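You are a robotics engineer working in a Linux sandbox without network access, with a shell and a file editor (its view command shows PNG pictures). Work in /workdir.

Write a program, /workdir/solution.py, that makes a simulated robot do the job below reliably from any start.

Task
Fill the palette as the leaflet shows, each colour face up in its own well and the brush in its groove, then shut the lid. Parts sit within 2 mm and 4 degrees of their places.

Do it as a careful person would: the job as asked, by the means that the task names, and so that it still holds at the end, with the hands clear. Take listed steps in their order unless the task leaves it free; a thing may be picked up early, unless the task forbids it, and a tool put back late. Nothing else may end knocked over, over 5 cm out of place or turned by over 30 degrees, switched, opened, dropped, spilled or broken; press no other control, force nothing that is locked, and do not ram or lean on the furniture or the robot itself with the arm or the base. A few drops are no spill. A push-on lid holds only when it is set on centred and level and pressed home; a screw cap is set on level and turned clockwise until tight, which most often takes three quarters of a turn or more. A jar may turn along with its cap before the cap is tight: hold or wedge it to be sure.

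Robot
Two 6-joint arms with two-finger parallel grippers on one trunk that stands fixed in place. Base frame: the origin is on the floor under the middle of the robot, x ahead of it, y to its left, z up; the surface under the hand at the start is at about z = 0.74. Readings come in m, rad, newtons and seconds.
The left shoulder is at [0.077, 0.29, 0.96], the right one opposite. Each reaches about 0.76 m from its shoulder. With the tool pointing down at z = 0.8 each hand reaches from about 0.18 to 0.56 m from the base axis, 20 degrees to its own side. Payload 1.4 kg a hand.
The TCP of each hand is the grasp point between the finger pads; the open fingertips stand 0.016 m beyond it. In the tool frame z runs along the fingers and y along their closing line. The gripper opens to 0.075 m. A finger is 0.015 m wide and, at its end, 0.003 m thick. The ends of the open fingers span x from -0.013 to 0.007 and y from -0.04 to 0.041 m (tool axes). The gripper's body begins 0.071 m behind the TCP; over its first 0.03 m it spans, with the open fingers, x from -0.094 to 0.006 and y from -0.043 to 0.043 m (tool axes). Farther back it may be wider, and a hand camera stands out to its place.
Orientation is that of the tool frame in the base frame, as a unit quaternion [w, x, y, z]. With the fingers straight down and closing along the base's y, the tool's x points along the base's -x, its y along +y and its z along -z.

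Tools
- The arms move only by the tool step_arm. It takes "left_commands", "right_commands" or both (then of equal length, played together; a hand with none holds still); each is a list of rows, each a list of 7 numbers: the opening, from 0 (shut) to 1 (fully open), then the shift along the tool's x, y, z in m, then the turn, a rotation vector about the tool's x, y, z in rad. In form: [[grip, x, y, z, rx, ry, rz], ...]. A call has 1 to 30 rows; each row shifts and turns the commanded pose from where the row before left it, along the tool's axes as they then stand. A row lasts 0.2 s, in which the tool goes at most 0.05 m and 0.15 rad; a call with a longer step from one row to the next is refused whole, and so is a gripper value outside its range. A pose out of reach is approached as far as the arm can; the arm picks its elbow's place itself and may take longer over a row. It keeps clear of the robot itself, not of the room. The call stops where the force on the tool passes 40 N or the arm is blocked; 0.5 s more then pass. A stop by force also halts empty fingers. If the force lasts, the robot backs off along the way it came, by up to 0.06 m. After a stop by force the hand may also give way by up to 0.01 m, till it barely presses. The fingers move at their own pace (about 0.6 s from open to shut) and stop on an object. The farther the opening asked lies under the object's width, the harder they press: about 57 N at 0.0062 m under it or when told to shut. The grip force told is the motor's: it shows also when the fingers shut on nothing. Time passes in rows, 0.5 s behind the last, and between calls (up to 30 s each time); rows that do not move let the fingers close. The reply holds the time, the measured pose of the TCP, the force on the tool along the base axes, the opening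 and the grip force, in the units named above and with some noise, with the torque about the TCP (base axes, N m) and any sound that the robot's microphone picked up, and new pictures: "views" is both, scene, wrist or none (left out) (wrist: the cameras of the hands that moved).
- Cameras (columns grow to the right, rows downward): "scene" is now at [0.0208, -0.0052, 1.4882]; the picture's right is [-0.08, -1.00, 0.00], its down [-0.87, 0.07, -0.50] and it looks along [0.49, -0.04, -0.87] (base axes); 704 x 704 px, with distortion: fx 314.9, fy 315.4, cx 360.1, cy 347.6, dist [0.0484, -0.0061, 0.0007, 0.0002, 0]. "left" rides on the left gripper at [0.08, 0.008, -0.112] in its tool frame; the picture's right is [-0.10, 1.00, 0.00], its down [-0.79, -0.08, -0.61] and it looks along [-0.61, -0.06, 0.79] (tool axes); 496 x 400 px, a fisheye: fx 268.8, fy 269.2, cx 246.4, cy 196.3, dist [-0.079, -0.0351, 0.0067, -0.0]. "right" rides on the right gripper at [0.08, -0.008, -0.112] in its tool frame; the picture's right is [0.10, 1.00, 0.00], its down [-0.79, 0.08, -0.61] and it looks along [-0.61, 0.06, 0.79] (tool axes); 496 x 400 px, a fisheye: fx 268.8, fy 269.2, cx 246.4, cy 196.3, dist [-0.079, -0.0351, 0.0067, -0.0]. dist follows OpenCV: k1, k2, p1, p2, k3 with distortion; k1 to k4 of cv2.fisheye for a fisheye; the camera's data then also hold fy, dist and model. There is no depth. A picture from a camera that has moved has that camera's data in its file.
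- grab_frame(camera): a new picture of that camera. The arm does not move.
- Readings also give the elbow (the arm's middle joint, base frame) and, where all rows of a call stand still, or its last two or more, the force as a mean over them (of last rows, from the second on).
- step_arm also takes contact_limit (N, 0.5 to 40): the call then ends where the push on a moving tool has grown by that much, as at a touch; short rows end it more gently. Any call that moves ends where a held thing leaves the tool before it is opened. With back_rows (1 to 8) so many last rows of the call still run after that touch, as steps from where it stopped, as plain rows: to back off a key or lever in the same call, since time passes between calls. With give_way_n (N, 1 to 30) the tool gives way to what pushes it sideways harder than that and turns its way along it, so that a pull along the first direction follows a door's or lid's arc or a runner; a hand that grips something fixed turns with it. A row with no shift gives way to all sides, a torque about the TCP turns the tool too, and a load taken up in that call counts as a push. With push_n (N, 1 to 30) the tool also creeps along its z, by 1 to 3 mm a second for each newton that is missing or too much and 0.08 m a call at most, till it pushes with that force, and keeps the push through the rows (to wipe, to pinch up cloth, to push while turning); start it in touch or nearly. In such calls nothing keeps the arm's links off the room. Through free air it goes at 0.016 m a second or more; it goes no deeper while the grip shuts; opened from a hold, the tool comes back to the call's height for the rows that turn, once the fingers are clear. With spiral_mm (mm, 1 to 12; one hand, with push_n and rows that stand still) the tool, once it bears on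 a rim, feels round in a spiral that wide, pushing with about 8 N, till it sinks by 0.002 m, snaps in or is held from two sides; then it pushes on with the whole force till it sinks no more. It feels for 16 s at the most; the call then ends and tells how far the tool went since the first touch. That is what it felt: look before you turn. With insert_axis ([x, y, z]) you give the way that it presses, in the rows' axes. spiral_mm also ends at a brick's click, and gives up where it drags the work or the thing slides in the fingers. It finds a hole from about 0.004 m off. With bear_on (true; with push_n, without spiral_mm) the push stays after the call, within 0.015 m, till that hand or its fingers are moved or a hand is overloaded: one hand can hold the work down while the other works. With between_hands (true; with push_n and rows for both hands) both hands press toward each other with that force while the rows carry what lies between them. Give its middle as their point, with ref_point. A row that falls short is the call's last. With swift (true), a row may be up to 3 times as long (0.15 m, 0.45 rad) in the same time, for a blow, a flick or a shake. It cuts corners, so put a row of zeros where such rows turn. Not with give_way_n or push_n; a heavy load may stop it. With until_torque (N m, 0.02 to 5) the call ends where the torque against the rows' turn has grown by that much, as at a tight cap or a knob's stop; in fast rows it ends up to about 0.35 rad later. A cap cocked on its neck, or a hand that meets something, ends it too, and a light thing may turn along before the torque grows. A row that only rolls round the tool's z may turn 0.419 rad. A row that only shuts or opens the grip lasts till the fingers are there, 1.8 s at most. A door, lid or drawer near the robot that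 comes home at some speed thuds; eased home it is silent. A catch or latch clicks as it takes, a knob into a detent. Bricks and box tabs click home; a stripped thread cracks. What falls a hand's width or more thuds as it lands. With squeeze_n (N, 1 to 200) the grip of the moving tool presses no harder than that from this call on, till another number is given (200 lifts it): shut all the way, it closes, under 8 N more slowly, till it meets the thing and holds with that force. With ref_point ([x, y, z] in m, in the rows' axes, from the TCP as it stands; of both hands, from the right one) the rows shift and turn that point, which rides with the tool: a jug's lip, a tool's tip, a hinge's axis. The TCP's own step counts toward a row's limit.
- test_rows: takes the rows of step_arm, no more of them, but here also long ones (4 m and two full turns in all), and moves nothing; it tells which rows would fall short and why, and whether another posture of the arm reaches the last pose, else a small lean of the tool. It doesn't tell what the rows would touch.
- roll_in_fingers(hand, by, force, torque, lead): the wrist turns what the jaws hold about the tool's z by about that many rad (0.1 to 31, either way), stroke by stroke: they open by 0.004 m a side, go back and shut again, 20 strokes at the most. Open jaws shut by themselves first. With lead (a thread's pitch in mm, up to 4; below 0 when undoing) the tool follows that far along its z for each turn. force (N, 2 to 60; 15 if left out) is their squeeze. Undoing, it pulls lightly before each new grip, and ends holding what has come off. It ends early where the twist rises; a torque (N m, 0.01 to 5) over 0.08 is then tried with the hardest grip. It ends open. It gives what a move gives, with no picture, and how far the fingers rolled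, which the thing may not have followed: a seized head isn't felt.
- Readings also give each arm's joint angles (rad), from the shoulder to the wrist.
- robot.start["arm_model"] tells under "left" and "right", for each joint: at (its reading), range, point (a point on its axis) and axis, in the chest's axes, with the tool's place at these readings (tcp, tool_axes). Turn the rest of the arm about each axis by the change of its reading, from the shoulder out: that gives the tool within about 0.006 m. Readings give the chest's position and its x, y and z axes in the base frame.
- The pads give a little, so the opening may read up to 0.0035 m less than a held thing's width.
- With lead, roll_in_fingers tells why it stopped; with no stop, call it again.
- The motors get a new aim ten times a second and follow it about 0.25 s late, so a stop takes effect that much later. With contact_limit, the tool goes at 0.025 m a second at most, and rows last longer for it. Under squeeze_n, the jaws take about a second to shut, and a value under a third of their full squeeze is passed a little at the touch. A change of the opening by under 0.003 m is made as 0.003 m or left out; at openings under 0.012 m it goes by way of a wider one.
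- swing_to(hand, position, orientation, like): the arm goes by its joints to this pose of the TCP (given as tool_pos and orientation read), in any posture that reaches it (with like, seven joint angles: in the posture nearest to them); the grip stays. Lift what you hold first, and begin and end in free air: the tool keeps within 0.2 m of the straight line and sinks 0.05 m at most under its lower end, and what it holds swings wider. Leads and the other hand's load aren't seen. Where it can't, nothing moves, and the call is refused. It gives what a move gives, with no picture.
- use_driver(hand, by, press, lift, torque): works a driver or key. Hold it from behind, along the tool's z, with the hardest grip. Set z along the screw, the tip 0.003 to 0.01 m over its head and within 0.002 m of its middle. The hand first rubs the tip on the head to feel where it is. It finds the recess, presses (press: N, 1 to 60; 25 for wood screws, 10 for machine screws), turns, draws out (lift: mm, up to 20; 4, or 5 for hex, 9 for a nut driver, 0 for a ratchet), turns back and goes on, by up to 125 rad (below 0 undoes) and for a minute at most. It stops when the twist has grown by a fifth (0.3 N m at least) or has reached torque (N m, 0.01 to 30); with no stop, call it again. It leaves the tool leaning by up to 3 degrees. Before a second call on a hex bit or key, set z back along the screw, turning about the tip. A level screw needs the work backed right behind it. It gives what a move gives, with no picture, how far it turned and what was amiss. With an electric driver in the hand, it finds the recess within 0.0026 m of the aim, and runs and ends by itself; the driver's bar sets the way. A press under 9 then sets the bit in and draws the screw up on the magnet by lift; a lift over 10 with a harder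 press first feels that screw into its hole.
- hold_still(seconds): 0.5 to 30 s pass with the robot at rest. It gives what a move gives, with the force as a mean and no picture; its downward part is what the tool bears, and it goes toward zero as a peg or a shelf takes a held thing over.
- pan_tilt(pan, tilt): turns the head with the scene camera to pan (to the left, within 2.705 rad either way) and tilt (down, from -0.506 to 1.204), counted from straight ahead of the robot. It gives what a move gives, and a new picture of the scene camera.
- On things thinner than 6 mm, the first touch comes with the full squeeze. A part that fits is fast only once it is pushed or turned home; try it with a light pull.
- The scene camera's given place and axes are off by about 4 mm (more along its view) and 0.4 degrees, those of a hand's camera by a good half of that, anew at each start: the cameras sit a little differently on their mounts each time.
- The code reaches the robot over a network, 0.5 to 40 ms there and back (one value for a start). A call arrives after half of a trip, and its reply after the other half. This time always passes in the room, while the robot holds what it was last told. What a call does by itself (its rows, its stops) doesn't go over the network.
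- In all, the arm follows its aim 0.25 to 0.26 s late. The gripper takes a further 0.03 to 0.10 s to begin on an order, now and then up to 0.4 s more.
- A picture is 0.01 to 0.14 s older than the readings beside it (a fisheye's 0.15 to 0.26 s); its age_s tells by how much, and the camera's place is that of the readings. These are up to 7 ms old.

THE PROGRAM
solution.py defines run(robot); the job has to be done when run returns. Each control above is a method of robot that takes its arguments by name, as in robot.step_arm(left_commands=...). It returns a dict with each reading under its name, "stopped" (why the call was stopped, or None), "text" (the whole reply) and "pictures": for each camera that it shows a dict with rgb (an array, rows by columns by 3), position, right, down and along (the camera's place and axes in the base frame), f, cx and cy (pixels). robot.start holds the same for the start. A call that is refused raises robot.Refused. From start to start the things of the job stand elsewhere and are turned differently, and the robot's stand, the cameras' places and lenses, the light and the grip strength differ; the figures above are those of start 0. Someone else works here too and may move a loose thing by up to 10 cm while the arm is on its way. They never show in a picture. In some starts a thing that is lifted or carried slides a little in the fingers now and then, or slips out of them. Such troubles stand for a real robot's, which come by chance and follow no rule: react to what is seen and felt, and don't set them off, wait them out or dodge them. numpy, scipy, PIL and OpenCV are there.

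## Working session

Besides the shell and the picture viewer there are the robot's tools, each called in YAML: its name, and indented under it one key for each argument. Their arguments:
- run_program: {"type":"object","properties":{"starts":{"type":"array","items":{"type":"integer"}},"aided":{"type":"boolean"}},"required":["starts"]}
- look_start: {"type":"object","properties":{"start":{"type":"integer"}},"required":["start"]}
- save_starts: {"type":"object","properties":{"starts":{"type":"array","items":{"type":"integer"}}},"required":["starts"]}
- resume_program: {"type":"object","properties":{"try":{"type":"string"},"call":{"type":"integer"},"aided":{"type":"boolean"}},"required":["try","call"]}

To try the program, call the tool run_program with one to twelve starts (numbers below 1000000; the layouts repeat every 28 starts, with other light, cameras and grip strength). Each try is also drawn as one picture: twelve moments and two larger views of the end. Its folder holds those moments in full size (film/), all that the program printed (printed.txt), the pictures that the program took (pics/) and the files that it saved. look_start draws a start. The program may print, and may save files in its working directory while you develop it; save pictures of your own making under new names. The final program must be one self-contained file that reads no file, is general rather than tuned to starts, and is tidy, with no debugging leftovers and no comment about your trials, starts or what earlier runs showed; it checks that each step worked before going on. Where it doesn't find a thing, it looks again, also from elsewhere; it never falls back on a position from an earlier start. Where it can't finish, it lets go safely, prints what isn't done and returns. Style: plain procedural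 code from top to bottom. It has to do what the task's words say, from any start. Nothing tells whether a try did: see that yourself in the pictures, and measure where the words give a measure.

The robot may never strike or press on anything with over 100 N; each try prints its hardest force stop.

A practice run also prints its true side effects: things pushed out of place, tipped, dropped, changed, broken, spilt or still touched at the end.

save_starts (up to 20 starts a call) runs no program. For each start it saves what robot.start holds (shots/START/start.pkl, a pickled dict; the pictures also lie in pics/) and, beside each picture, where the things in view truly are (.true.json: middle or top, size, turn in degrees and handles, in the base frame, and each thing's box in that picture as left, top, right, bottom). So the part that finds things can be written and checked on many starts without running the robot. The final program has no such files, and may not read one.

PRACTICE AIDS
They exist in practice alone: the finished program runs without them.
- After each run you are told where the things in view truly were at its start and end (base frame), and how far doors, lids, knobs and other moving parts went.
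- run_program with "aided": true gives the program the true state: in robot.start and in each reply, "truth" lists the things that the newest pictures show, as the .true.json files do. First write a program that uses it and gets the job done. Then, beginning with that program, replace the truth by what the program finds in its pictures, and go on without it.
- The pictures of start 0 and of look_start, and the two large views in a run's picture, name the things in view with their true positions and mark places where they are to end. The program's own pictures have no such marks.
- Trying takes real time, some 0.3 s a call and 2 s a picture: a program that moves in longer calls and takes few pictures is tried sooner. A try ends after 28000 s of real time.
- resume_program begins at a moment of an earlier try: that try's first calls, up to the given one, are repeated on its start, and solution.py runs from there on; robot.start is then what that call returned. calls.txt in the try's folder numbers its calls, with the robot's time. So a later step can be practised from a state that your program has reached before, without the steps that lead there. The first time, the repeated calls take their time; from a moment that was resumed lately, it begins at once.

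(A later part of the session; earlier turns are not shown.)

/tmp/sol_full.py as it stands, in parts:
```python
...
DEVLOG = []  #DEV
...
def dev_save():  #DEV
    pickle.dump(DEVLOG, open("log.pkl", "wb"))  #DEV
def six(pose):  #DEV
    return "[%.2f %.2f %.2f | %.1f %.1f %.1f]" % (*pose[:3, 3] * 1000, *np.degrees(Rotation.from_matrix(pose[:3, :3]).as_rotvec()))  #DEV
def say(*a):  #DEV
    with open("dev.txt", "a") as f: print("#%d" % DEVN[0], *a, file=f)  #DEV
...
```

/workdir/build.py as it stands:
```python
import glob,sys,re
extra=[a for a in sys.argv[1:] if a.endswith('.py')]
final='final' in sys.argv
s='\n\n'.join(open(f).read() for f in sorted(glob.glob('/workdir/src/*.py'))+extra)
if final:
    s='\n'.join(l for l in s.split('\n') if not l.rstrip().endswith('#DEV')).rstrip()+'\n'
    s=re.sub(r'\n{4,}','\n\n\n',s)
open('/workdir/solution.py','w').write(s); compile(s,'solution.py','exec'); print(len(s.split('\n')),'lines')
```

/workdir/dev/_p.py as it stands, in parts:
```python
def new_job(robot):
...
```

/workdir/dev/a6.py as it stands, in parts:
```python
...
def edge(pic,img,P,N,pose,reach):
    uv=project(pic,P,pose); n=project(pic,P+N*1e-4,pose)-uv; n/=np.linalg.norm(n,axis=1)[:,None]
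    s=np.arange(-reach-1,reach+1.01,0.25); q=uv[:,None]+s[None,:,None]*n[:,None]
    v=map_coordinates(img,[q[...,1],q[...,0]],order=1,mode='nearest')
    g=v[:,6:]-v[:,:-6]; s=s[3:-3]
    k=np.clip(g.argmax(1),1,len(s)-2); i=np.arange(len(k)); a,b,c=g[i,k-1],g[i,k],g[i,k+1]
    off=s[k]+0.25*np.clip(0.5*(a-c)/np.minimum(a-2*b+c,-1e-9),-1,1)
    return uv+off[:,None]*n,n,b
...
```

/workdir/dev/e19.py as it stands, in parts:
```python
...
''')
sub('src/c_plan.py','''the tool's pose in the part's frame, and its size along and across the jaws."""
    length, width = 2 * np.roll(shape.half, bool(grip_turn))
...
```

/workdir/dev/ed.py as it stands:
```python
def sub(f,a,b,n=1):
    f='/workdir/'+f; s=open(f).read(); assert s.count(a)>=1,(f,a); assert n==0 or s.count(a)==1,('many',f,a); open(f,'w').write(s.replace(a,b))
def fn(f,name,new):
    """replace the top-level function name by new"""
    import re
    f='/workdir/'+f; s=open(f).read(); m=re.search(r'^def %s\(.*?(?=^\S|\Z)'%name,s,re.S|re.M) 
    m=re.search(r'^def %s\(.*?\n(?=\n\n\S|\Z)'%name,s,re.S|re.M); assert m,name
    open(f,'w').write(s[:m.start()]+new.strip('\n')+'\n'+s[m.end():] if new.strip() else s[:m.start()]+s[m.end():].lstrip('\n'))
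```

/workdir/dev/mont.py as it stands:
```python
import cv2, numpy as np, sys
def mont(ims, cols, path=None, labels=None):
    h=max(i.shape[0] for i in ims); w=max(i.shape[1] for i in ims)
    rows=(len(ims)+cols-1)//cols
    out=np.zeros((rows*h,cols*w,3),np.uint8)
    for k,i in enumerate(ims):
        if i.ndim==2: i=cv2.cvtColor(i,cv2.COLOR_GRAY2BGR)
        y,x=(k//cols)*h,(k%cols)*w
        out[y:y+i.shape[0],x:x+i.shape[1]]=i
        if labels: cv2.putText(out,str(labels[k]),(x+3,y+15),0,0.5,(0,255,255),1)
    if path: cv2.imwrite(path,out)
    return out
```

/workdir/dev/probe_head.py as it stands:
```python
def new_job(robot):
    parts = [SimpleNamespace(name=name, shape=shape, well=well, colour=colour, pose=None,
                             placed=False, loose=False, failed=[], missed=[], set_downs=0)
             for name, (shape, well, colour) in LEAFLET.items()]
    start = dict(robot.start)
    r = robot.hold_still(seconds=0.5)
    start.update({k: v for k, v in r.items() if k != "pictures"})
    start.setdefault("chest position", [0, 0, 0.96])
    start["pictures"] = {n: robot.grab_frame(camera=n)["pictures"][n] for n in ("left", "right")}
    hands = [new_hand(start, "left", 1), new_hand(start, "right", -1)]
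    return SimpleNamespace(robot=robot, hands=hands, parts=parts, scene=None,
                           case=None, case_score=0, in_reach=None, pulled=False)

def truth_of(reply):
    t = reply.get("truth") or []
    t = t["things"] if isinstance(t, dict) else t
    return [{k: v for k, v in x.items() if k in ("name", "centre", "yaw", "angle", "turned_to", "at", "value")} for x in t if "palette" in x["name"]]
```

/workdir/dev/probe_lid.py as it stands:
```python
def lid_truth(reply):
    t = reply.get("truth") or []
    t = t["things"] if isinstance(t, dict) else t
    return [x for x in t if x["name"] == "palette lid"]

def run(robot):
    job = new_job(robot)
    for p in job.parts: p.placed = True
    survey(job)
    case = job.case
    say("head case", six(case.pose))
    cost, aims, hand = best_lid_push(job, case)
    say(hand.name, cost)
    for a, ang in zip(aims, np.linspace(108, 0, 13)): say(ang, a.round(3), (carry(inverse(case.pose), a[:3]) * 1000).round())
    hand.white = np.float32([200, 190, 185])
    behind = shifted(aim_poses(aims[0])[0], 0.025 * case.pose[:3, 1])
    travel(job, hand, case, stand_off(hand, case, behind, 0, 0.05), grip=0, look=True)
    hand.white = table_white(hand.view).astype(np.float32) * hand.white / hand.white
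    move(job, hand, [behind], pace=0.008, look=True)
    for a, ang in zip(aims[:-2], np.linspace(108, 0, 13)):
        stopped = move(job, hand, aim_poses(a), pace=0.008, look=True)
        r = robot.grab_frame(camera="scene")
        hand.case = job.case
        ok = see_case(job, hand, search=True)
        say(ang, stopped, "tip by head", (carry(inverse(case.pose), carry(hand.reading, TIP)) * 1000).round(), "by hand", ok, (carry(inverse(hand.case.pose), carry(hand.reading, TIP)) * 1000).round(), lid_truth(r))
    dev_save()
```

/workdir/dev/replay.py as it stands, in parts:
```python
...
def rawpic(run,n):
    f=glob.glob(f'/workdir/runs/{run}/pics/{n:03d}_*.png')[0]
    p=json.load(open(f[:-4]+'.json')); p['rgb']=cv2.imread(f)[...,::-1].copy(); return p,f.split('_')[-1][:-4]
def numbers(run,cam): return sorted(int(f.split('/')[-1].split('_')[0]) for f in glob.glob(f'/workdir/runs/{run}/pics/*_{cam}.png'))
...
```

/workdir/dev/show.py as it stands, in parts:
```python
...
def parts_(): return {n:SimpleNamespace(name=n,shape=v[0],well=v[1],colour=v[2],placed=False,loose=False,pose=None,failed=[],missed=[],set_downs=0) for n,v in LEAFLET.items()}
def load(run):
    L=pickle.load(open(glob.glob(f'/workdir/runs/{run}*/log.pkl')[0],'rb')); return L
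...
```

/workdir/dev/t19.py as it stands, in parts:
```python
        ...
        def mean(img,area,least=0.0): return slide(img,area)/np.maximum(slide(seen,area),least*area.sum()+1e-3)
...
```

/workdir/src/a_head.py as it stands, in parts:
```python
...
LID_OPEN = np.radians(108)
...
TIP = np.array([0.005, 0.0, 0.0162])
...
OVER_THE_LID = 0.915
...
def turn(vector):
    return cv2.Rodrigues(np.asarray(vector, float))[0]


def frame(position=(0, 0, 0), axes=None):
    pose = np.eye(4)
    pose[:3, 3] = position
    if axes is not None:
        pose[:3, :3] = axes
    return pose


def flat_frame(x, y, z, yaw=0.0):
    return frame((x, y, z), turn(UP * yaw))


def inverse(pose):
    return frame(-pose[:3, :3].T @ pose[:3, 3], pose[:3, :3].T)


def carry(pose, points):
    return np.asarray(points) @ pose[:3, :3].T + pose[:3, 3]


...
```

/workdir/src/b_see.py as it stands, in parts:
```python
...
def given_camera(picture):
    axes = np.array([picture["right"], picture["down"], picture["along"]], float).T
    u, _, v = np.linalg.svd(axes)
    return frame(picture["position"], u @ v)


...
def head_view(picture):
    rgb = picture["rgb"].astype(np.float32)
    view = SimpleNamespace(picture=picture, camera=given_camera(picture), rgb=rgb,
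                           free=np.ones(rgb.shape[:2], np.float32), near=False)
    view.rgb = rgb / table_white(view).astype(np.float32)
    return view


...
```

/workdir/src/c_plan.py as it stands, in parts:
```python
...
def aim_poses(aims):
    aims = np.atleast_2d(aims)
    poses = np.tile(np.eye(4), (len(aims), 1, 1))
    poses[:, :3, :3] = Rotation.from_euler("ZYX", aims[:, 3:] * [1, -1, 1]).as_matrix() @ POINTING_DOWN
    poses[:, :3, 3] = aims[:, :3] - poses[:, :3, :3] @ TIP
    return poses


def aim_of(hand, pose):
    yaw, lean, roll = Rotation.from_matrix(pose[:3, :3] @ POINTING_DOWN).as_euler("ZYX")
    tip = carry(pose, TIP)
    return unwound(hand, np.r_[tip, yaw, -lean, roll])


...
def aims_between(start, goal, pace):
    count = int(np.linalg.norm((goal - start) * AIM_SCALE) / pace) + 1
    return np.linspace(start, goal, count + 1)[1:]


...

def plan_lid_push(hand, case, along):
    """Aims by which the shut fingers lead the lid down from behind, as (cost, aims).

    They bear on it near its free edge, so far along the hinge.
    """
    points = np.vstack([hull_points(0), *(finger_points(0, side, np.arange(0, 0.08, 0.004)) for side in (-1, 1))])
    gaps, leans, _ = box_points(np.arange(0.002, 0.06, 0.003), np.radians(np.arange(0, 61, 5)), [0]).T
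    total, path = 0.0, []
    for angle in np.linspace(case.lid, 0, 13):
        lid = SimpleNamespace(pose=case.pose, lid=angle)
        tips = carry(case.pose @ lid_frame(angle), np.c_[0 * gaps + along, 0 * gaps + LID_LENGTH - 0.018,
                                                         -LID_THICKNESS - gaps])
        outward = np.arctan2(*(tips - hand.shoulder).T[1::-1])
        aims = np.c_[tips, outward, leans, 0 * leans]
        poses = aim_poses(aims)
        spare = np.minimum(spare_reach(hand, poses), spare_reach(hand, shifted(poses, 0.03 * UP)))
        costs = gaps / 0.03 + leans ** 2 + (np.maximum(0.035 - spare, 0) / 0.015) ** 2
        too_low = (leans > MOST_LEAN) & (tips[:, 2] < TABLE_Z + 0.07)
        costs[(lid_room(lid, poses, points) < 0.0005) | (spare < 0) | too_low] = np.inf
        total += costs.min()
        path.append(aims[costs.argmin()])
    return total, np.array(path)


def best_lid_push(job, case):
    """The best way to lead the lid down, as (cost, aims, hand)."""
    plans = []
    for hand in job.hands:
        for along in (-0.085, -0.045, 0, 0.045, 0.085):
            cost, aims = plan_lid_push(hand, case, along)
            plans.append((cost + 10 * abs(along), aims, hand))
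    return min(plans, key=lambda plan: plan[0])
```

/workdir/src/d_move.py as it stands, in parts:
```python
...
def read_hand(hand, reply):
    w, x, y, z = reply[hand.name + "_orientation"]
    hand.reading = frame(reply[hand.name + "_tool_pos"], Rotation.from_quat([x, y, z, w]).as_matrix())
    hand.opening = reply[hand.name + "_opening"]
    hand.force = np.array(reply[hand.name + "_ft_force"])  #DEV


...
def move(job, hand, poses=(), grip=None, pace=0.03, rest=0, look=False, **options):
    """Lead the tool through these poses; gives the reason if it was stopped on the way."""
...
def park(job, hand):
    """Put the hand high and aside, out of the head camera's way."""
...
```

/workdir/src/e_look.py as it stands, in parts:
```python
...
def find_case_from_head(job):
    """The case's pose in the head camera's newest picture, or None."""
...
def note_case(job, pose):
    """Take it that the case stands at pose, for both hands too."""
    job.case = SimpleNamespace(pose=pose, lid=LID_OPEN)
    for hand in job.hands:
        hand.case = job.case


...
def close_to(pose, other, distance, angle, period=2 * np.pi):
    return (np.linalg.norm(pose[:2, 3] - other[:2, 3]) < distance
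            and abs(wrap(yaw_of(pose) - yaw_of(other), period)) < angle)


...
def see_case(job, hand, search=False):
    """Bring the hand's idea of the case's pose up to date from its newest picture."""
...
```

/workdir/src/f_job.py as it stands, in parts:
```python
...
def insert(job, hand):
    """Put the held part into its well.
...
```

```bash
cd /workdir
cut -c1-330 runs/037_start237/dev.txt
```

```text
#1 case at [ 0.561 -0.06 ] 176.0
#1 head case [560.50 -59.57 751.00 | 0.0 0.0 175.7]
#1 right 4.378943357247416
#1 108.0 [ 0.467 -0.173  0.846  0.302  0.262  0.   ] [ 85. 120.  95.]
#1 99.0 [ 0.468 -0.155  0.854  0.342  0.175  0.   ] [ 85. 102. 103.]
#1 90.0 [ 0.47  -0.135  0.859  0.383  0.262  0.   ] [ 85.  82. 108.]
#1 81.0 [ 0.471 -0.115  0.86   0.423  0.262  0.   ] [ 85.  62. 109.]
#1 72.0 [ 0.473 -0.095  0.858  0.461  0.349  0.   ] [ 85.  42. 107.]
#1 63.0 [ 0.474 -0.079  0.853  0.491  0.262  0.   ] [ 85.  26. 102.]
#1 54.0 [ 0.475 -0.063  0.846  0.518  0.262  0.   ] [85. 10. 95.]
#1 45.0 [ 0.476 -0.047  0.834  0.546  0.349  0.   ] [85. -6. 83.]
#1 36.0 [ 0.477 -0.035  0.823  0.566  0.262  0.   ] [ 85. -18.  72.]
#1 27.0 [ 0.478 -0.025  0.809  0.583  0.262  0.   ] [ 85. -29.  58.]
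#1 18.0 [ 0.478 -0.017  0.794  0.595  0.262  0.   ] [ 85. -37.  43.]
#1 9.0 [ 0.479 -0.011  0.778  0.603  0.262  0.   ] [ 85. -42.  27.]
#1 0.0 [ 0.479 -0.008  0.761  0.608  0.262  0.   ] [ 85. -45.  10.]
#4 spot case 0.64
#4 108.0 None tip by head [ 86. 123. 102.] by hand True [ 68. 122. 100.] [{'name': 'palette lid', 'centre': [0.538, -0.153, 0.81], 'handles': [[0.536, -0.174, 0.867]], 'moves': 'turns', 'axis': [1.0, -0.08, 0.0], 'pivot': [0.54, -0.124, 0.751], 'now': 109.5, 'shut_open': [0.0, 108.0]}]
#5 spot case 0.69
#5 99.0 None tip by head [ 86. 106. 111.] by hand True [ 69. 105. 107.] [{'name': 'palette lid', 'centre': [0.538, -0.144, 0.814], 'handles': [[0.538, -0.155, 0.873]], 'moves': 'turns', 'axis': [1.0, -0.08, 0.0], 'pivot': [0.54, -0.124, 0.751], 'now': 100.6, 'shut_open': [0.0, 108.0]}]
#6 spot case 0.65
#6 90.0 None tip by head [ 84.  84. 112.] by hand True [ 68.  82. 110.] [{'name': 'palette lid', 'centre': [0.539, -0.132, 0.816], 'handles': [[0.539, -0.132, 0.877]], 'moves': 'turns', 'axis': [1.0, -0.08, 0.0], 'pivot': [0.54, -0.124, 0.751], 'now': 89.7, 'shut_open': [0.0, 108.0]}]
#7 81.0 None tip by head [ 86.  65. 116.] by hand True [ 70.  63. 114.] [{'name': 'palette lid', 'centre': [0.54, -0.122, 0.817], 'handles': [[0.541, -0.112, 0.877]], 'moves': 'turns', 'axis': [1.0, -0.08, 0.0], 'pivot': [0.54, -0.124, 0.751], 'now': 80.8, 'shut_open': [0.0, 108.0]}]
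#8 72.0 None tip by head [ 87.  44. 109.] by hand True [ 71.  42. 109.] [{'name': 'palette lid', 'centre': [0.541, -0.11, 0.815], 'handles': [[0.543, -0.089, 0.872]], 'moves': 'turns', 'axis': [1.0, -0.08, 0.0], 'pivot': [0.54, -0.124, 0.751], 'now': 70.1, 'shut_open': [0.0, 108.0]}]
#9 63.0 None tip by head [ 86.  25. 110.] by hand True [ 70.  23. 110.] [{'name': 'palette lid', 'centre': [0.542, -0.101, 0.812], 'handles': [[0.544, -0.073, 0.866]], 'moves': 'turns', 'axis': [1.0, -0.08, 0.0], 'pivot': [0.54, -0.124, 0.751], 'now': 62.4, 'shut_open': [0.0, 108.0]}]
#10 54.0 None tip by head [ 86.  11. 103.] by hand True [ 69.   9. 103.] [{'name': 'palette lid', 'centre': [0.543, -0.093, 0.808], 'handles': [[0.545, -0.058, 0.858]], 'moves': 'turns', 'axis': [1.0, -0.08, 0.0], 'pivot': [0.54, -0.124, 0.751], 'now': 54.4, 'shut_open': [0.0, 108.0]}]
#11 spot case 0.69
#11 45.0 None tip by head [86. -6. 85.] by hand True [71. -9. 86.] [{'name': 'palette lid', 'centre': [0.543, -0.082, 0.801], 'handles': [[0.547, -0.038, 0.843]], 'moves': 'turns', 'axis': [1.0, -0.08, 0.0], 'pivot': [0.54, -0.124, 0.751], 'now': 43.0, 'shut_open': [0.0, 108.0]}]
#12 36.0 None tip by head [ 87. -18.  79.] by hand True [ 71. -23.  77.] [{'name': 'palette lid', 'centre': [0.545, -0.06, 0.762], 'handles': [[0.55, 0.001, 0.765]], 'moves': 'turns', 'axis': [1.0, -0.08, 0.0], 'pivot': [0.54, -0.124, 0.751], 'now': 2.6, 'shut_open': [0.0, 108.0]}]
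#13 27.0 None tip by head [ 87. -28.  66.] by hand True [ 71. -33.  65.] [{'name': 'palette lid', 'centre': [0.545, -0.06, 0.762], 'handles': [[0.55, 0.001, 0.765]], 'moves': 'turns', 'axis': [1.0, -0.08, 0.0], 'pivot': [0.54, -0.124, 0.751], 'now': 2.6, 'shut_open': [0.0, 108.0]}]
#14 spot case 0.69
#14 18.0 None tip by head [ 88. -36.  51.] by hand True [ 72. -40.  51.] [{'name': 'palette lid', 'centre': [0.545, -0.06, 0.762], 'handles': [[0.55, 0.001, 0.765]], 'moves': 'turns', 'axis': [1.0, -0.08, 0.0], 'pivot': [0.54, -0.124, 0.751], 'now': 2.6, 'shut_open': [0.0, 108.0]}]
```

```bash
cd /workdir && python - <<'E'
import sys; sys.path.insert(0,'dev')
from ed import *
sub('src/c_plan.py','def plan_lid_push(hand, case, along):','def plan_lid_push(hand, case, along, depth):')
sub('src/c_plan.py','They bear on it near its free edge, so far along the hinge.','They bear on it so far along the hinge, and so deep within its free edge.')
sub('src/c_plan.py','LID_LENGTH - 0.018,','LID_LENGTH - depth,')
sub('src/c_plan.py','def best_lid_push(job, case):','def best_lid_push(job, case, depth):')
sub('src/c_plan.py','plan_lid_push(hand, case, along)\n','plan_lid_push(hand, case, along, depth)\n')
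E
sed -n 1,25p dev/t4.py | cut -c1-220
cat > dev/t_lid.py <<'E'
from show import *
import os
hands=[SimpleNamespace(name=n,side=s,shoulder=np.array([0.06,0.3*s,0.96])) for n,s in (('left',1),('right',-1))]
job=SimpleNamespace(hands=hands)
for k in range(28):
    t=json.load(open(glob.glob(f'/workdir/shots/{k}/pics/*scene*.true.json')[0])); t=t['things'] if isinstance(t,dict) else t
    c=[x for x in t if x['name']=='palette case'][0]
    out=[]
    for pull in (0,-.04):
        case=SimpleNamespace(pose=flat_frame(c['centre'][0]+pull+.012,c['centre'][1],.751,np.radians(c['yaw'])),lid=LID_OPEN)
        for d in (.018,.03,.04,.055):
            cost,aims,h=best_lid_push(job,case,d); out.append('%5.1f%s%+3.0f'%(cost,h.name[0],carry(inverse(case.pose),aims[0,:3])[0]*1000))
        out.append('|')
    print('%2d'%k,np.round(c['centre'][:2],2),'%4d'%c['yaw'],*out)
E
cd dev && python t_lid.py
```

```text
import sys; sys.path.insert(0,'dev')
from show import *
names=['pink','orange','red','purple','green','teal','blue','brown','cream','yellow','brush']
def world(s):
    d=pickle.load(open(f'shots/{s}/start.pkl','rb')); t=json.load(open(f'shots/{s}/pics/000_scene.true.json'))['things']
    c=[x for x in t if x['name']=='palette case'][0]; T=dict(zip(names,[x for x in t if x['name'].endswith((' pan','d brush'))]))
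    job=SimpleNamespace(hands=[new_hand(d,'left',1),new_hand(d,'right',-1)],case=SimpleNamespace(pose=flat_frame(*c['centre'][:2],.751,np.radians(c['yaw'])),lid=LID_OPEN),parts=list(parts_().values()))
    for h in job.hands: h.case=job.case
    job.scene=head_view(d['pictures']['scene'])
    for p in job.parts: p.pose=flat_frame(*T[p.name]['centre'][:2],TABLE_Z+p.shape.lying,np.radians(T[p.name]['yaw']))
    return job
def say(*a): pass
def route(h,job,a,b,pts):
    h.held=len(pts)!=len(hull_points(0)); t0=time.time(); r=find_route(h,job.case,a,b,pts); TT.append(time.time()-t0)
    return 'X' if r is None else ('^' if r[:,2].max()>max(a[2],b[2])+.03 else '-')
TT=[]
import show; show.say=say
if __name__=='__main__':
  print(' '*3,' '.join('%-20s'%k for k in LEAFLET))
  for s in (eval(sys.argv[1]) if len(sys.argv)>1 else range(28)):
    job=world(s); out=[]; t0=time.time(); TT.clear(); c=hardest_step(job,np.zeros(3)); out.append('%4.1f'%c)
    if c>HARD_COST:
        out.append(str([round(plan_case_pull(job,h)[0],1) for h in job.hands])); job.case.pose=shifted(job.case.pose,CASE_PULL); c2=hardest_step(job,np.zeros(3)); out.append('PULL %.1f'%c2)
        if not c2<.8*c: job.case.pose=shifted(job.case.pose,-CASE_PULL); out.append('no')
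    for p in job.parts:
 0 [ 0.45 -0.02]  -41   3.1l-85   3.7l-85   4.3l-85   5.2l-85 |   2.7l-45   3.3l-45   3.9l-45   4.9l-45 |
 1 [ 0.47 -0.02]  -85   6.1l-85   7.7l-85  12.6l-85   infl-85 |   4.6l-85   5.8l-85   6.7l-85  12.1l-85 |
 2 [0.48 0.01]   -3   3.9l-45   4.5l-45   5.1l +0   6.0l-45 |   3.5l +0   4.0l +0   4.7l +0   5.6l +0 |
 3 [0.49 0.1 ]   22   4.0l +0   4.6l +0   5.2l +0   6.0l +0 |   3.7l +0   4.4l +0   5.0l +0   5.9l +0 |
 4 [ 0.55 -0.08]  -82  14.0r+85   infl-85   infl-85   infl-85 |   7.5r+85  12.2r+85   infl-85   infl-85 |
 5 [ 0.42 -0.13] -142   2.3r +0   2.8r -0   3.4r -0   4.3r+45 |   2.0r +0   2.6r +0   3.1r +0   4.0r +0 |
 6 [0.45 0.07]  -78   4.1l-85   4.8l-85   5.6l-85   7.2l-85 |   3.2l-45   3.9l-85   4.3l-85   5.2l-85 |
 7 [ 0.48 -0.01]  -85   6.9l-85   8.8l-85   infl-85   infl-85 |   5.1l-85   6.2l-85   7.7l-85   infl-85 |
 8 [0.47 0.03]  -17   2.9l-45   3.3l +0   3.8l-45   4.7l-45 |   2.5l -0   3.0l -0   3.6l -0   4.5l -0 |
 9 [ 0.52 -0.09] -143   3.4r+85   4.3r+85   5.1r+85   6.0r+85 |   3.0r+45   3.6r+85   4.3r+85   5.3r+85 |
10 [0.48 0.02]    1   4.1l-45   4.6l +0   5.3l +0   6.2l-45 |   3.7l +0   4.3l -0   5.0l +0   5.7l +0 |
11 [0.54 0.06]  -41   4.2l-85   4.9l-85   5.8l-85   7.3l-85 |   3.3l-85   4.2l-85   4.8l-85   5.7l-85 |
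12 [ 0.51 -0.01]  -23   3.6l-85   3.9l-85   4.3l-85   5.3l-85 |   3.2l-85   3.6l-85   4.1l-85   5.0l-45 |
13 [ 0.59 -0.06]  176   5.2r+85   5.3r+85   6.0r+85   7.0r+85 |   4.4r+85   4.9r+45   5.6r+45   6.5r+85 |
14 [ 0.45 -0.02] -115   3.7r+85   4.5r+85   5.4r+85   6.5r+85 |   3.0r+45   3.6r+85   4.2r+85   5.2r+85 |
15 [ 0.45 -0.16] -170   2.0r +0   2.5r +0   3.2r +0   4.0r +0 |   2.0r +0   2.5r +0   3.1r +0   4.0r +0 |
16 [0.43 0.06]    9   3.5l -0   4.2l +0   4.8l -0   5.8l +0 |   3.5l -0   4.2l +0   4.8l -0   5.8l +0 |
17 [ 0.5  -0.12]  173   3.4r +0   3.9r +0   4.7r +0   5.6r +0 |   3.0r -0   3.7r -0   4.3r -0   5.4r -0 |
18 [ 0.47 -0.07] -138   3.0r+45   3.6r+85   4.3r+85   5.3r+85 |   2.6r +0   3.2r+45   3.8r+45   4.7r+85 |
19 [0.5  0.03] -131   4.5r+85   5.4r+85   6.2r+85   7.6r+85 |   3.4r+85   4.4r+85   5.1r+85   6.1r+85 |
20 [ 0.42 -0.03]  -99   3.7r+85   4.4r+85   5.1r+85   6.3r+85 |   3.0r+45   3.6r+85   4.3r+85   4.9r+85 |
21 [0.52 0.05]  -24   3.1l-85   3.7l-85   4.3l-85   5.1l-85 |   2.6l-45   3.3l-45   3.8l-45   4.6l-45 |
22 [ 0.5  -0.01]  -14   3.8l-85   4.3l-85   4.9l-85   5.6l-45 |   3.5l-45   4.1l-45   4.5l-45   5.5l-45 |
23 [ 0.46 -0.02]  -60   3.9l-85   4.8l-85   5.7l-85   7.0l-85 |   3.2l-85   4.0l-85   4.6l-85   5.6l-85 |
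24 [0.45 0.06]  -13   2.7l +0   3.0l +0   3.6l +0   4.6l +0 |   2.4l +0   2.9l +0   3.7l +0   4.5l +0 |
25 [ 0.54 -0.03]  -60   6.8l-85   8.6l-85  13.8l-85   infl-85 |   5.2l-85   6.4l-85   7.5l-85   infl-85 |
26 [ 0.54 -0.12] -104   7.1r+85   9.9r+85   infl-85   infl-85 |   5.1r+85   6.4r+85   7.8r+85   infl-85 |
27 [0.41 0.04]  -15   2.4l +0   2.9l -0   3.6l -0   4.6l -0 |   2.4l +0   3.0l +0   3.7l +0   4.6l +0 |
```

```bash
cd /workdir && python - <<'E'
s=open('dev/probe_lid.py').read()
a=s.index('    for a, ang in zip(aims[:-2]')
s=s[:a]+'''    for part in (aims[:7], aims[7:-2]):
        stopped = move(job, hand, aim_poses(part), pace=0.008, look=True)
        r = robot.grab_frame(camera="scene")
        hand.case = job.case
        ok = see_case(job, hand, search=True)
        say(stopped, "tip by head", (carry(inverse(case.pose), carry(hand.reading, TIP)) * 1000).round(), "by hand", ok, (carry(inverse(hand.case.pose), carry(hand.reading, TIP)) * 1000).round(), [x["now"] for x in lid_truth(r)])
    dev_save()
'''
s=s.replace('best_lid_push(job, case)','best_lid_push(job, case, 0.018)')
open('dev/probe_lid2.py','w').write(s)
E
cat dev/probe_head.py dev/probe_lid2.py > dev/_p.py && python build.py dev/_p.py
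```

```text
1920 lines
```

resume_program:
  try: "036_start237"
  call: 1191
  aided: true

```text
start 237: the program ran to its end; ended at 1534 s after 10 calls; force stops 0; side effects: none; picture: runs/038_start237/film.png
truly, at the start (base frame, m): palette case middle [0.587, -0.06, 0.745], turned 176.0 degrees; round colour pan middle [0.48, 0.247, 0.748], turned -93.0 degrees; round colour pan middle [0.537, -0.34, 0.748], turned -85.0 degrees; round colour pan middle [0.544, 0.176, 0.748], turned -93.0 degrees; round colour pan middle [0.473, 0.112, 0.748], turned -93.0 degrees; round colour pan middle [0.477, 0.18, 0.748], turned -93.0 degrees; round colour pan middle [0.548, 0.244, 0.748], turned -93.0 degrees; round colour pan middle [0.519, -0.265, 0.748], turned -16.0 degrees; round colour pan middle [0.541, 0.109, 0.748], turned -93.0 degrees; oblong powder pan middle [0.478, -0.449, 0.748], turned -85.0 degrees; oblong powder pan middle [0.545, -0.428, 0.748], turned -85.0 degrees; double-ended brush middle [0.465, -0.322, 0.756], turned -85.0 degrees; palette lid middle [0.58, -0.151, 0.81], turned to 108.7 degrees (shut 0.0, open 108.0); face cloth middle [0.546, 0.416, 0.758], its own corners [[0.644, 0.504, 0.756], [0.455, 0.505, 0.747], [0.446, 0.353, 0.747], [0.644, 0.326, 0.751]], 39% lying open; face cloth tray middle [0.545, 0.415, 0.76], turned -90.0 degrees; pan and brush tray middle [0.505, -0.361, 0.748], turned -85.0 degrees
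truly, at the end (base frame, m): palette case middle [0.545, -0.062, 0.745], turned 175.0 degrees; round colour pan middle [0.633, -0.104, 0.75], turned -88.0 degrees; round colour pan middle [0.593, -0.101, 0.75], turned -91.0 degrees; round colour pan middle [0.553, -0.098, 0.75], turned 21.0 degrees; round colour pan middle [0.514, -0.094, 0.75], turned -164.0 degrees; round colour pan middle [0.636, -0.063, 0.75], turned -1.0 degrees; round colour pan middle [0.596, -0.06, 0.75], turned 20.0 degrees; round colour pan middle [0.556, -0.058, 0.75], turned 18.0 degrees; round colour pan middle [0.516, -0.054, 0.75], turned 4.0 degrees; oblong powder pan middle [0.46, -0.089, 0.75], turned -5.0 degrees; oblong powder pan middle [0.463, -0.05, 0.75], turned -5.0 degrees; double-ended brush middle [0.549, -0.02, 0.751], turned 175.0 degrees; palette lid middle [0.545, -0.06, 0.762], turned to 2.6 degrees (shut 0.0, open 108.0); pressed pan tray middle [0.511, 0.178, 0.745], turned -93.0 degrees; face cloth middle [0.546, 0.416, 0.758], its own corners [[0.644, 0.504, 0.756], [0.455, 0.505, 0.747], [0.446, 0.353, 0.747], [0.644, 0.326, 0.751]], 39% lying open; face cloth tray middle [0.545, 0.415, 0.76], turned -90.0 degrees
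truly, parts that move: palette lid turns from 0 (shut) to 108 (open) degrees: 108.7 at the start, 2.6 to 110 on the way, 2.6 at the end
```

```bash
cd /workdir && tail -n 5 runs/038_start237/dev.txt | cut -c1-250; grep -h "^#[0-9]* case at\|^#[0-9]* lid " runs/03[035]_start{209,237,265}*/dev.txt 2>/dev/null; cat > dev/t_237.py <<'E'
from replay import *
import os
os.chdir('/tmp')
run='036_start237'; P=parts_()
hands=[SimpleNamespace(name=n,side=s,shoulder=np.array([0.06,0.3*s,0.96])) for n,s in (('left',1),('right',-1))]
job=SimpleNamespace(parts=list(P.values()),hands=hands,case=None,case_score=0)
for n in numbers(run,'scene')[1:]:
    for p in P.values(): p.placed=n>1200
    job.scene=head_view(rawpic(run,n)[0]); pose=find_case_from_head(job)
    if pose is None: print(n,None); continue
    new=not job.case or not close_to(pose,job.case.pose,.008,.06)
    if new: note_case(job,pose)
    print(n,six(pose),new)
cost,aims,h=best_lid_push(job,job.case,.018); print(cost,h.name); print(aims.round(3))
E
cd dev; python t_237.py
```

```text
#1 9.0 [ 0.478 -0.011  0.778  0.604  0.262  0.   ] [ 85. -42.  27.]
#1 0.0 [ 0.479 -0.008  0.761  0.608  0.262  0.   ] [ 85. -45.  10.]
#4 None tip by head [ 86.  10. 103.] by hand True [ 70.   7. 103.] [54.4]
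#5 spot case 0.69
#5 None tip by head [ 87. -35.  51.] by hand True [ 72. -39.  52.] [2.6]
#1 case at [ 0.593 -0.058] 176.0
#198 lid right 4.3 [ 0.5  -0.18  0.85  0.27  0.26  0.  ]
3 [606.85 -57.97 751.00 | 0.0 0.0 176.2] True
58 [561.38 -59.41 751.00 | 0.0 0.0 175.9] True
59 [561.33 -59.40 751.00 | 0.0 0.0 175.9] False
127 [561.27 -59.38 751.00 | 0.0 0.0 175.9] False
172 [561.38 -59.38 751.00 | 0.0 0.0 175.9] False
228 [561.26 -59.36 751.00 | 0.0 0.0 175.9] False
297 [560.77 -59.33 751.00 | 0.0 0.0 175.9] False
337 [560.73 -59.32 751.00 | 0.0 0.0 175.9] False
386 [560.82 -59.27 751.00 | 0.0 0.0 176.0] False
437 [560.82 -59.24 751.00 | 0.0 0.0 176.0] False
490 [560.73 -59.24 751.00 | 0.0 0.0 176.0] False
541 [560.29 -59.23 751.00 | 0.0 0.0 176.0] False
591 [560.25 -59.23 751.00 | 0.0 0.0 176.0] False
654 [560.44 -59.22 751.00 | 0.0 0.0 176.0] False
696 [560.47 -59.21 751.00 | 0.0 0.0 176.0] False
735 [560.51 -59.22 751.00 | 0.0 0.0 176.0] False
787 [560.25 -59.25 751.00 | 0.0 0.0 175.9] False
876 [559.87 -59.24 751.00 | 0.0 0.0 176.0] False
910 [559.88 -59.25 751.00 | 0.0 0.0 176.0] False
995 [560.62 -59.25 751.00 | 0.0 0.0 175.8] False
1022 [560.94 -59.25 751.00 | 0.0 0.0 175.8] False
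1111 [557.24 -58.75 751.00 | 0.0 0.0 175.7] False
1116 [557.37 -58.81 751.00 | 0.0 0.0 175.8] False
1145 [557.48 -58.78 751.00 | 0.0 0.0 175.8] False
1150 [557.27 -58.78 751.00 | 0.0 0.0 175.8] False
1186 [557.27 -58.76 751.00 | 0.0 0.0 175.7] False
1203 [560.19 -59.51 751.00 | 0.0 0.0 175.8] False
1240 [560.78 -59.60 751.00 | 0.0 0.0 175.7] False
1243 [560.07 -59.52 751.00 | 0.0 0.0 175.9] False
1244 [560.62 -59.53 751.00 | 0.0 0.0 175.8] False
1246 [560.79 -59.56 751.00 | 0.0 0.0 175.8] False
1284 [562.31 -59.49 751.00 | 0.0 0.0 175.8] False
1286 [562.00 -59.57 751.00 | 0.0 0.0 175.7] False
1324 [561.21 -59.25 751.00 | 0.0 0.0 175.8] False
1326 [561.25 -59.36 751.00 | 0.0 0.0 175.7] False
4.3867282562477925 right
[[ 0.468 -0.173  0.846  0.301  0.262  0.   ]
 [ 0.469 -0.155  0.854  0.341  0.175  0.   ]
 [ 0.471 -0.135  0.859  0.382  0.262  0.   ]
 [ 0.472 -0.115  0.86   0.422  0.262  0.   ]
 [ 0.474 -0.095  0.858  0.46   0.349  0.   ]
 [ 0.475 -0.079  0.853  0.49   0.262  0.   ]
 [ 0.476 -0.063  0.846  0.517  0.262  0.   ]
 [ 0.477 -0.047  0.834  0.545  0.349  0.   ]
 [ 0.478 -0.035  0.823  0.565  0.262  0.   ]
 [ 0.479 -0.025  0.809  0.582  0.262  0.   ]
 [ 0.479 -0.017  0.794  0.594  0.262  0.   ]
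 [ 0.48  -0.011  0.778  0.603  0.262  0.   ]
 [ 0.48  -0.008  0.761  0.607  0.262  0.   ]]
```

```bash
cd /workdir/dev && cat > t_237b.py <<'E'
from replay import *
run='036_start237'
for name,ns in (('left',[n for n in numbers(run,'left') if n>0][:3]+[1187,1188,1189,1190,1191]),('right',[n for n in numbers(run,'right') if n>0][:3]+[1193,1194,1195,1196,1197])):
    side=1 if name=='left' else -1
    hand=SimpleNamespace(shoulder=np.array([0.06,0.3*side,0.96]))
    want=[[0.29,y*side,0.9,yaw*side,.05,0] for y,yaw in ((0.05, -0.6), (0.25, -0.9), (0.12, 0.1))]+[[x,y*side,OVER_THE_LID,yaw*side,lean,0] for x, y, yaw, lean in ((0.33, 0.42, 0.3, 0.1), (0.45, 0.38, 0.0, 0.5), (0.47, 0.16, -0.3, 0.5),(0.44, 0.02, -0.6, 0.5), (0.3, 0.1, -0.6, 0.1))]
    for n,w in zip(ns,want):
        p,_=rawpic(run,n); r=given_camera(p)@inverse(GM[name]); print(name,n,((aim_of(hand,r)-w)*1000).round())
E
python t_237b.py; cat > t_drift.py <<'E'
from show import *
import re,collections
T=collections.Counter()
for f in sorted(glob.glob('/workdir/runs/03[35]_*/log.pkl')):
    L=pickle.load(open(f,'rb')); C=[e for e in L if e['kind']=='call']
    out=[]
    for h in ('left','right'):
        d=np.array([(e['read']-e['cmd'])[:3,3]*1000 for e in C if e['hand']==h and e['read'][2,3]>.92 and abs(e['read'][1,3])>.42])
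        out.append('%s first %s last %s'%(h,d[0].round(),d[-1].round()))
    for e in C:
        for l in e['text'].split('\n'):
            if not re.match(r'(time_s|left_|right_|chest|head|\w+ camera)',l): T[re.sub(r'[-\d.]+','#',l)[:150]]+=1
    print(f.split('/')[-2],*out)
for k,v in T.most_common(30): print(v,k)
E
python t_drift.py
```

```text
left 4 [  0.   1.   1.   8.  10. -10.]
left 6 [-1.  4.  1.  2. -8.  2.]
left 7 [  3.   3.   1.  -2.   3. -10.]
left 1187 [ 2.  3.  1. -1. -3. -5.]
left 1188 [ 1.  3.  1.  4.  1. -3.]
left 1189 [ 2. -1.  2. -1.  8. -5.]
left 1190 [ 2.  2.  1.  6. 11. -8.]
left 1191 [ 4.  0. -1. -6.  2. -1.]
right 10 [-1. -3.  3. -1.  0.  4.]
right 12 [-1. -4.  2.  2. -1. -5.]
right 13 [-2. -2.  1.  1. -2.  6.]
right 1193 [ 0.  2. -2.  8.  5. 22.]
right 1194 [  3.   4.   4. -11.  24.  19.]
right 1195 [ 0.  6. 10. -1. 30. 26.]
right 1196 [-1.  2. 12.  1. 31. 12.]
right 1197 [-1. -1.  3.  8. 27.  4.]
033_start212 left first [-0.  3. -2.] last [-2. -3.  1.] right first [-0. -0. -0.] last [ 0. -1.  1.]
033_start213 left first [-2. -1. -0.] last [-0. -0. -1.] right first [-2.  1.  0.] last [-2. -0. -0.]
033_start214 left first [-2. -1. -1.] last [-0.  0.  0.] right first [-1.  1.  0.] last [-1.  0. -0.]
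033_start215 left first [-0.  1.  1.] last [ 2. -2. -1.] right first [-0.  3. -1.] last [-2.  2. -0.]
033_start216 left first [-2. -3.  0.] last [-1. -1. -1.] right first [-1.  0. -0.] last [-0.  0.  1.]
033_start217 left first [-2.  1. -3.] last [-0.  0.  3.] right first [-0.  1. -1.] last [-2.  1. -3.]
033_start218 left first [-0.  1.  1.] last [ 0. -0. -9.] right first [0. 0. 1.] last [-1.  1. -2.]
033_start219 left first [-3. -2.  0.] last [-1. -0. -1.] right first [-1.  2.  0.] last [ 0. -1. -1.]
033_start220 left first [-3. -0. -1.] last [-0. -1. -1.] right first [-0. -1. -1.] last [-0.  2. -1.]
033_start221 left first [-2. -0.  2.] last [ 1. -2. -1.] right first [-2.  1. -1.] last [ 0. -0.  1.]
033_start222 left first [-0.  1. -0.] last [-0. -1. -1.] right first [ 0.  2. -0.] last [-1. -1. -3.]
033_start223 left first [-2. -1.  1.] last [-1. -1. -1.] right first [-2.  1. -1.] last [-1.  1.  0.]
035_start224 left first [-2.  0.  1.] last [2. 1. 1.] right first [-0.  2. -1.] last [-0. -0. -0.]
035_start225 left first [-3.  0. -1.] last [-1. -2. -0.] right first [1. 2. 0.] last [ 1. -1.  0.]
035_start226 left first [ 1. -2. -0.] last [-1. -2. -1.] right first [-2.  2. -1.] last [-0.  1. -1.]
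035_start227 left first [-1. -0.  0.] last [ 5.  4. -3.] right first [-0. -0. -0.] last [0. 2. 1.]
035_start228 left first [-4. -3. -0.] last [-2.  1.  3.] right first [0. 2. 0.] last [1. 1. 0.]
035_start229 left first [-0.  0. -0.] last [-1.  1. -1.] right first [-1.  0. -0.] last [ 1. -1. -0.]
035_start230 left first [-2.  2.  2.] last [ 1. -1. -1.] right first [-1. -1. -0.] last [ 0. -3.  1.]
035_start231 left first [-3. -1.  1.] last [-0.  0. -0.] right first [-3.  1.  1.] last [-1.  0. -1.]
035_start232 left first [-2.  1.  1.] last [3. 0. 0.] right first [ 1. -0. -0.] last [-1.  0. -1.]
035_start233 left first [-1. -1.  1.] last [-1.  0. -0.] right first [-1.  0.  2.] last [ 0.  2. -1.]
035_start234 left first [-1. -1. -0.] last [-1. -1. -2.] right first [-1.  1.  1.] last [-2. -0.  0.]
035_start235 left first [-2. -2. -0.] last [ 0.  1. -3.] right first [-1. -1. -1.] last [-1. -1. -1.]
10261 right joints allow a turn about the tool's z of: [#, #]
8915 left joints allow a turn about the tool's z of: [#, #]
24 heard: click
4 stops so far: #, the hardest at # N
1 stopped in row # (left hand): the force on the tool passed its limit at # N (the readings are from after the stop); the commanded pose is now the meas
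1 stopped in row # (right hand): the held thing left the tool; the commanded pose is now the measured one
1 left hand out of reach, approached as far as the arm can: row # (row #: the arm can't take that pose from this posture; short by # m and # rad)
```

```bash
cd /workdir
cat > dev/probe_sync.py <<'E'
def drift(job, hand, label):
    d = []
    for x, y, yaw, lean in ((0.33, 0.42, 0.3, 0.1), (0.45, 0.38, 0.0, 0.5), (0.47, 0.16, -0.3, 0.5), (0.3, 0.1, -0.6, 0.1), (0.44, 0.12, -0.6, 0.5), (0.45, 0.38, 0.0, 0.5), (0.25, 0.45, 0.5, 0)):
        w = np.array([x, y * hand.side, 0.93, yaw * hand.side, lean, 0])
        move(job, hand, aim_poses(aims_between(aim_of(hand, hand.command), w, 0.03)))
        d.append((aim_of(hand, hand.reading) - w) * 1000)
    say(hand.name, label, "mean", np.mean(d, 0).round(1), "far", np.mean([d[2], d[4]], 0).round(1))

def sync(job, hand):
    x, y, z, w = Rotation.from_matrix(hand.command[:3, :3]).as_quat()
    j = job.robot.hold_still(seconds=0.5)
    r = job.robot.swing_to(hand=hand.name, position=hand.command[:3, 3].tolist(), orientation=[w, x, y, z], like=list(j[hand.name + "_joint angles"]))
    read_hand(hand, r)
    say(r["time_s"] - j["time_s"], r["stopped"], np.round(np.subtract(r[hand.name + "_joint angles"], j[hand.name + "_joint angles"]), 3), six(inverse(hand.command) @ hand.reading), r["text"][:60].replace("\n", "|"), list(r) if hand.side > 0 else "")

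def run(robot):
    job = new_job(robot)
    for hand in job.hands: park(job, hand)
    for hand in job.hands:
        drift(job, hand, "start")
        for goal in ([0.7, 0.35 * hand.side, 0.95, 0, 0.1, 0], [0.42, 0.3 * hand.side, 0.95, 2.9 * hand.side, 0.3, 0]):
            s = move(job, hand, aim_poses(aims_between(aim_of(hand, hand.command), np.array(goal), 0.03)))
            say(s, DEVLOG[-1]["text"][-400:].replace("\n", "|"))
            drift(job, hand, "after stop")
            sync(job, hand)
            drift(job, hand, "after sync")
        hand.command = hand.command @ frame((0.01, 0, 0.005), turn([0.03, 0.02, 0]))
        drift(job, hand, "spoilt")
        sync(job, hand)
        drift(job, hand, "after sync")
E
cat dev/probe_head.py dev/probe_sync.py > dev/_p.py && python build.py dev/_p.py
```

```text
1924 lines
```

run_program:
  starts: [13]
  aided: true

```text
start 13: the program ran to its end; ended at 218 s after 119 calls; force stops 0; side effects: none; picture: runs/039_start13/film.png
truly, at the start (base frame, m): palette case middle [0.587, -0.06, 0.745], turned 176.0 degrees; round colour pan middle [0.48, 0.247, 0.748], turned -93.0 degrees; round colour pan middle [0.537, -0.34, 0.748], turned -85.0 degrees; round colour pan middle [0.544, 0.176, 0.748], turned -93.0 degrees; round colour pan middle [0.473, 0.112, 0.748], turned -93.0 degrees; round colour pan middle [0.477, 0.18, 0.748], turned -93.0 degrees; round colour pan middle [0.548, 0.244, 0.748], turned -93.0 degrees; round colour pan middle [0.519, -0.265, 0.748], turned -16.0 degrees; round colour pan middle [0.541, 0.109, 0.748], turned -93.0 degrees; oblong powder pan middle [0.478, -0.449, 0.748], turned -85.0 degrees; oblong powder pan middle [0.545, -0.428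, 0.748], turned -85.0 degrees; double-ended brush middle [0.465, -0.322, 0.756], turned -85.0 degrees; face cloth middle [0.546, 0.416, 0.758], its own corners [[0.644, 0.504, 0.756], [0.455, 0.505, 0.747], [0.446, 0.353, 0.747], [0.644, 0.326, 0.751]], 39% lying open; face cloth tray middle [0.545, 0.415, 0.76], turned -90.0 degrees; pan and brush tray middle [0.505, -0.361, 0.748], turned -85.0 degrees; pressed pan tray middle [0.511, 0.178, 0.745], turned -93.0 degrees
truly, at the end (base frame, m): palette case middle [0.587, -0.06, 0.745], turned 176.0 degrees; round colour pan middle [0.48, 0.247, 0.748], turned -93.0 degrees; round colour pan middle [0.537, -0.34, 0.748], turned -85.0 degrees; round colour pan middle [0.544, 0.176, 0.748], turned -93.0 degrees; round colour pan middle [0.473, 0.112, 0.748], turned -93.0 degrees; round colour pan middle [0.477, 0.18, 0.748], turned -93.0 degrees; round colour pan middle [0.548, 0.244, 0.748], turned -93.0 degrees; round colour pan middle [0.519, -0.265, 0.748], turned -16.0 degrees; round colour pan middle [0.541, 0.109, 0.748], turned -93.0 degrees; oblong powder pan middle [0.478, -0.449, 0.748], turned -85.0 degrees; oblong powder pan middle [0.545, -0.428, 0.748], turned -85.0 degrees; double-ended brush middle [0.465, -0.322, 0.756], turned -85.0 degrees; pan and brush tray middle [0.505, -0.361, 0.748], turned -85.0 degrees; face cloth middle [0.546, 0.416, 0.758], its own corners [[0.644, 0.504, 0.756], [0.455, 0.505, 0.747], [0.446, 0.353, 0.747], [0.644, 0.326, 0.751]], 39% lying open; face cloth tray middle [0.545, 0.415, 0.76], turned -90.0 degrees; pressed pan tray middle [0.511, 0.178, 0.745], turned -93.0 degrees
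truly, parts that move: palette lid turns from 0 (shut) to 108 (open) degrees: 108.7 at the start, 108.7 to 108.7 on the way, 108.7 at the end
```

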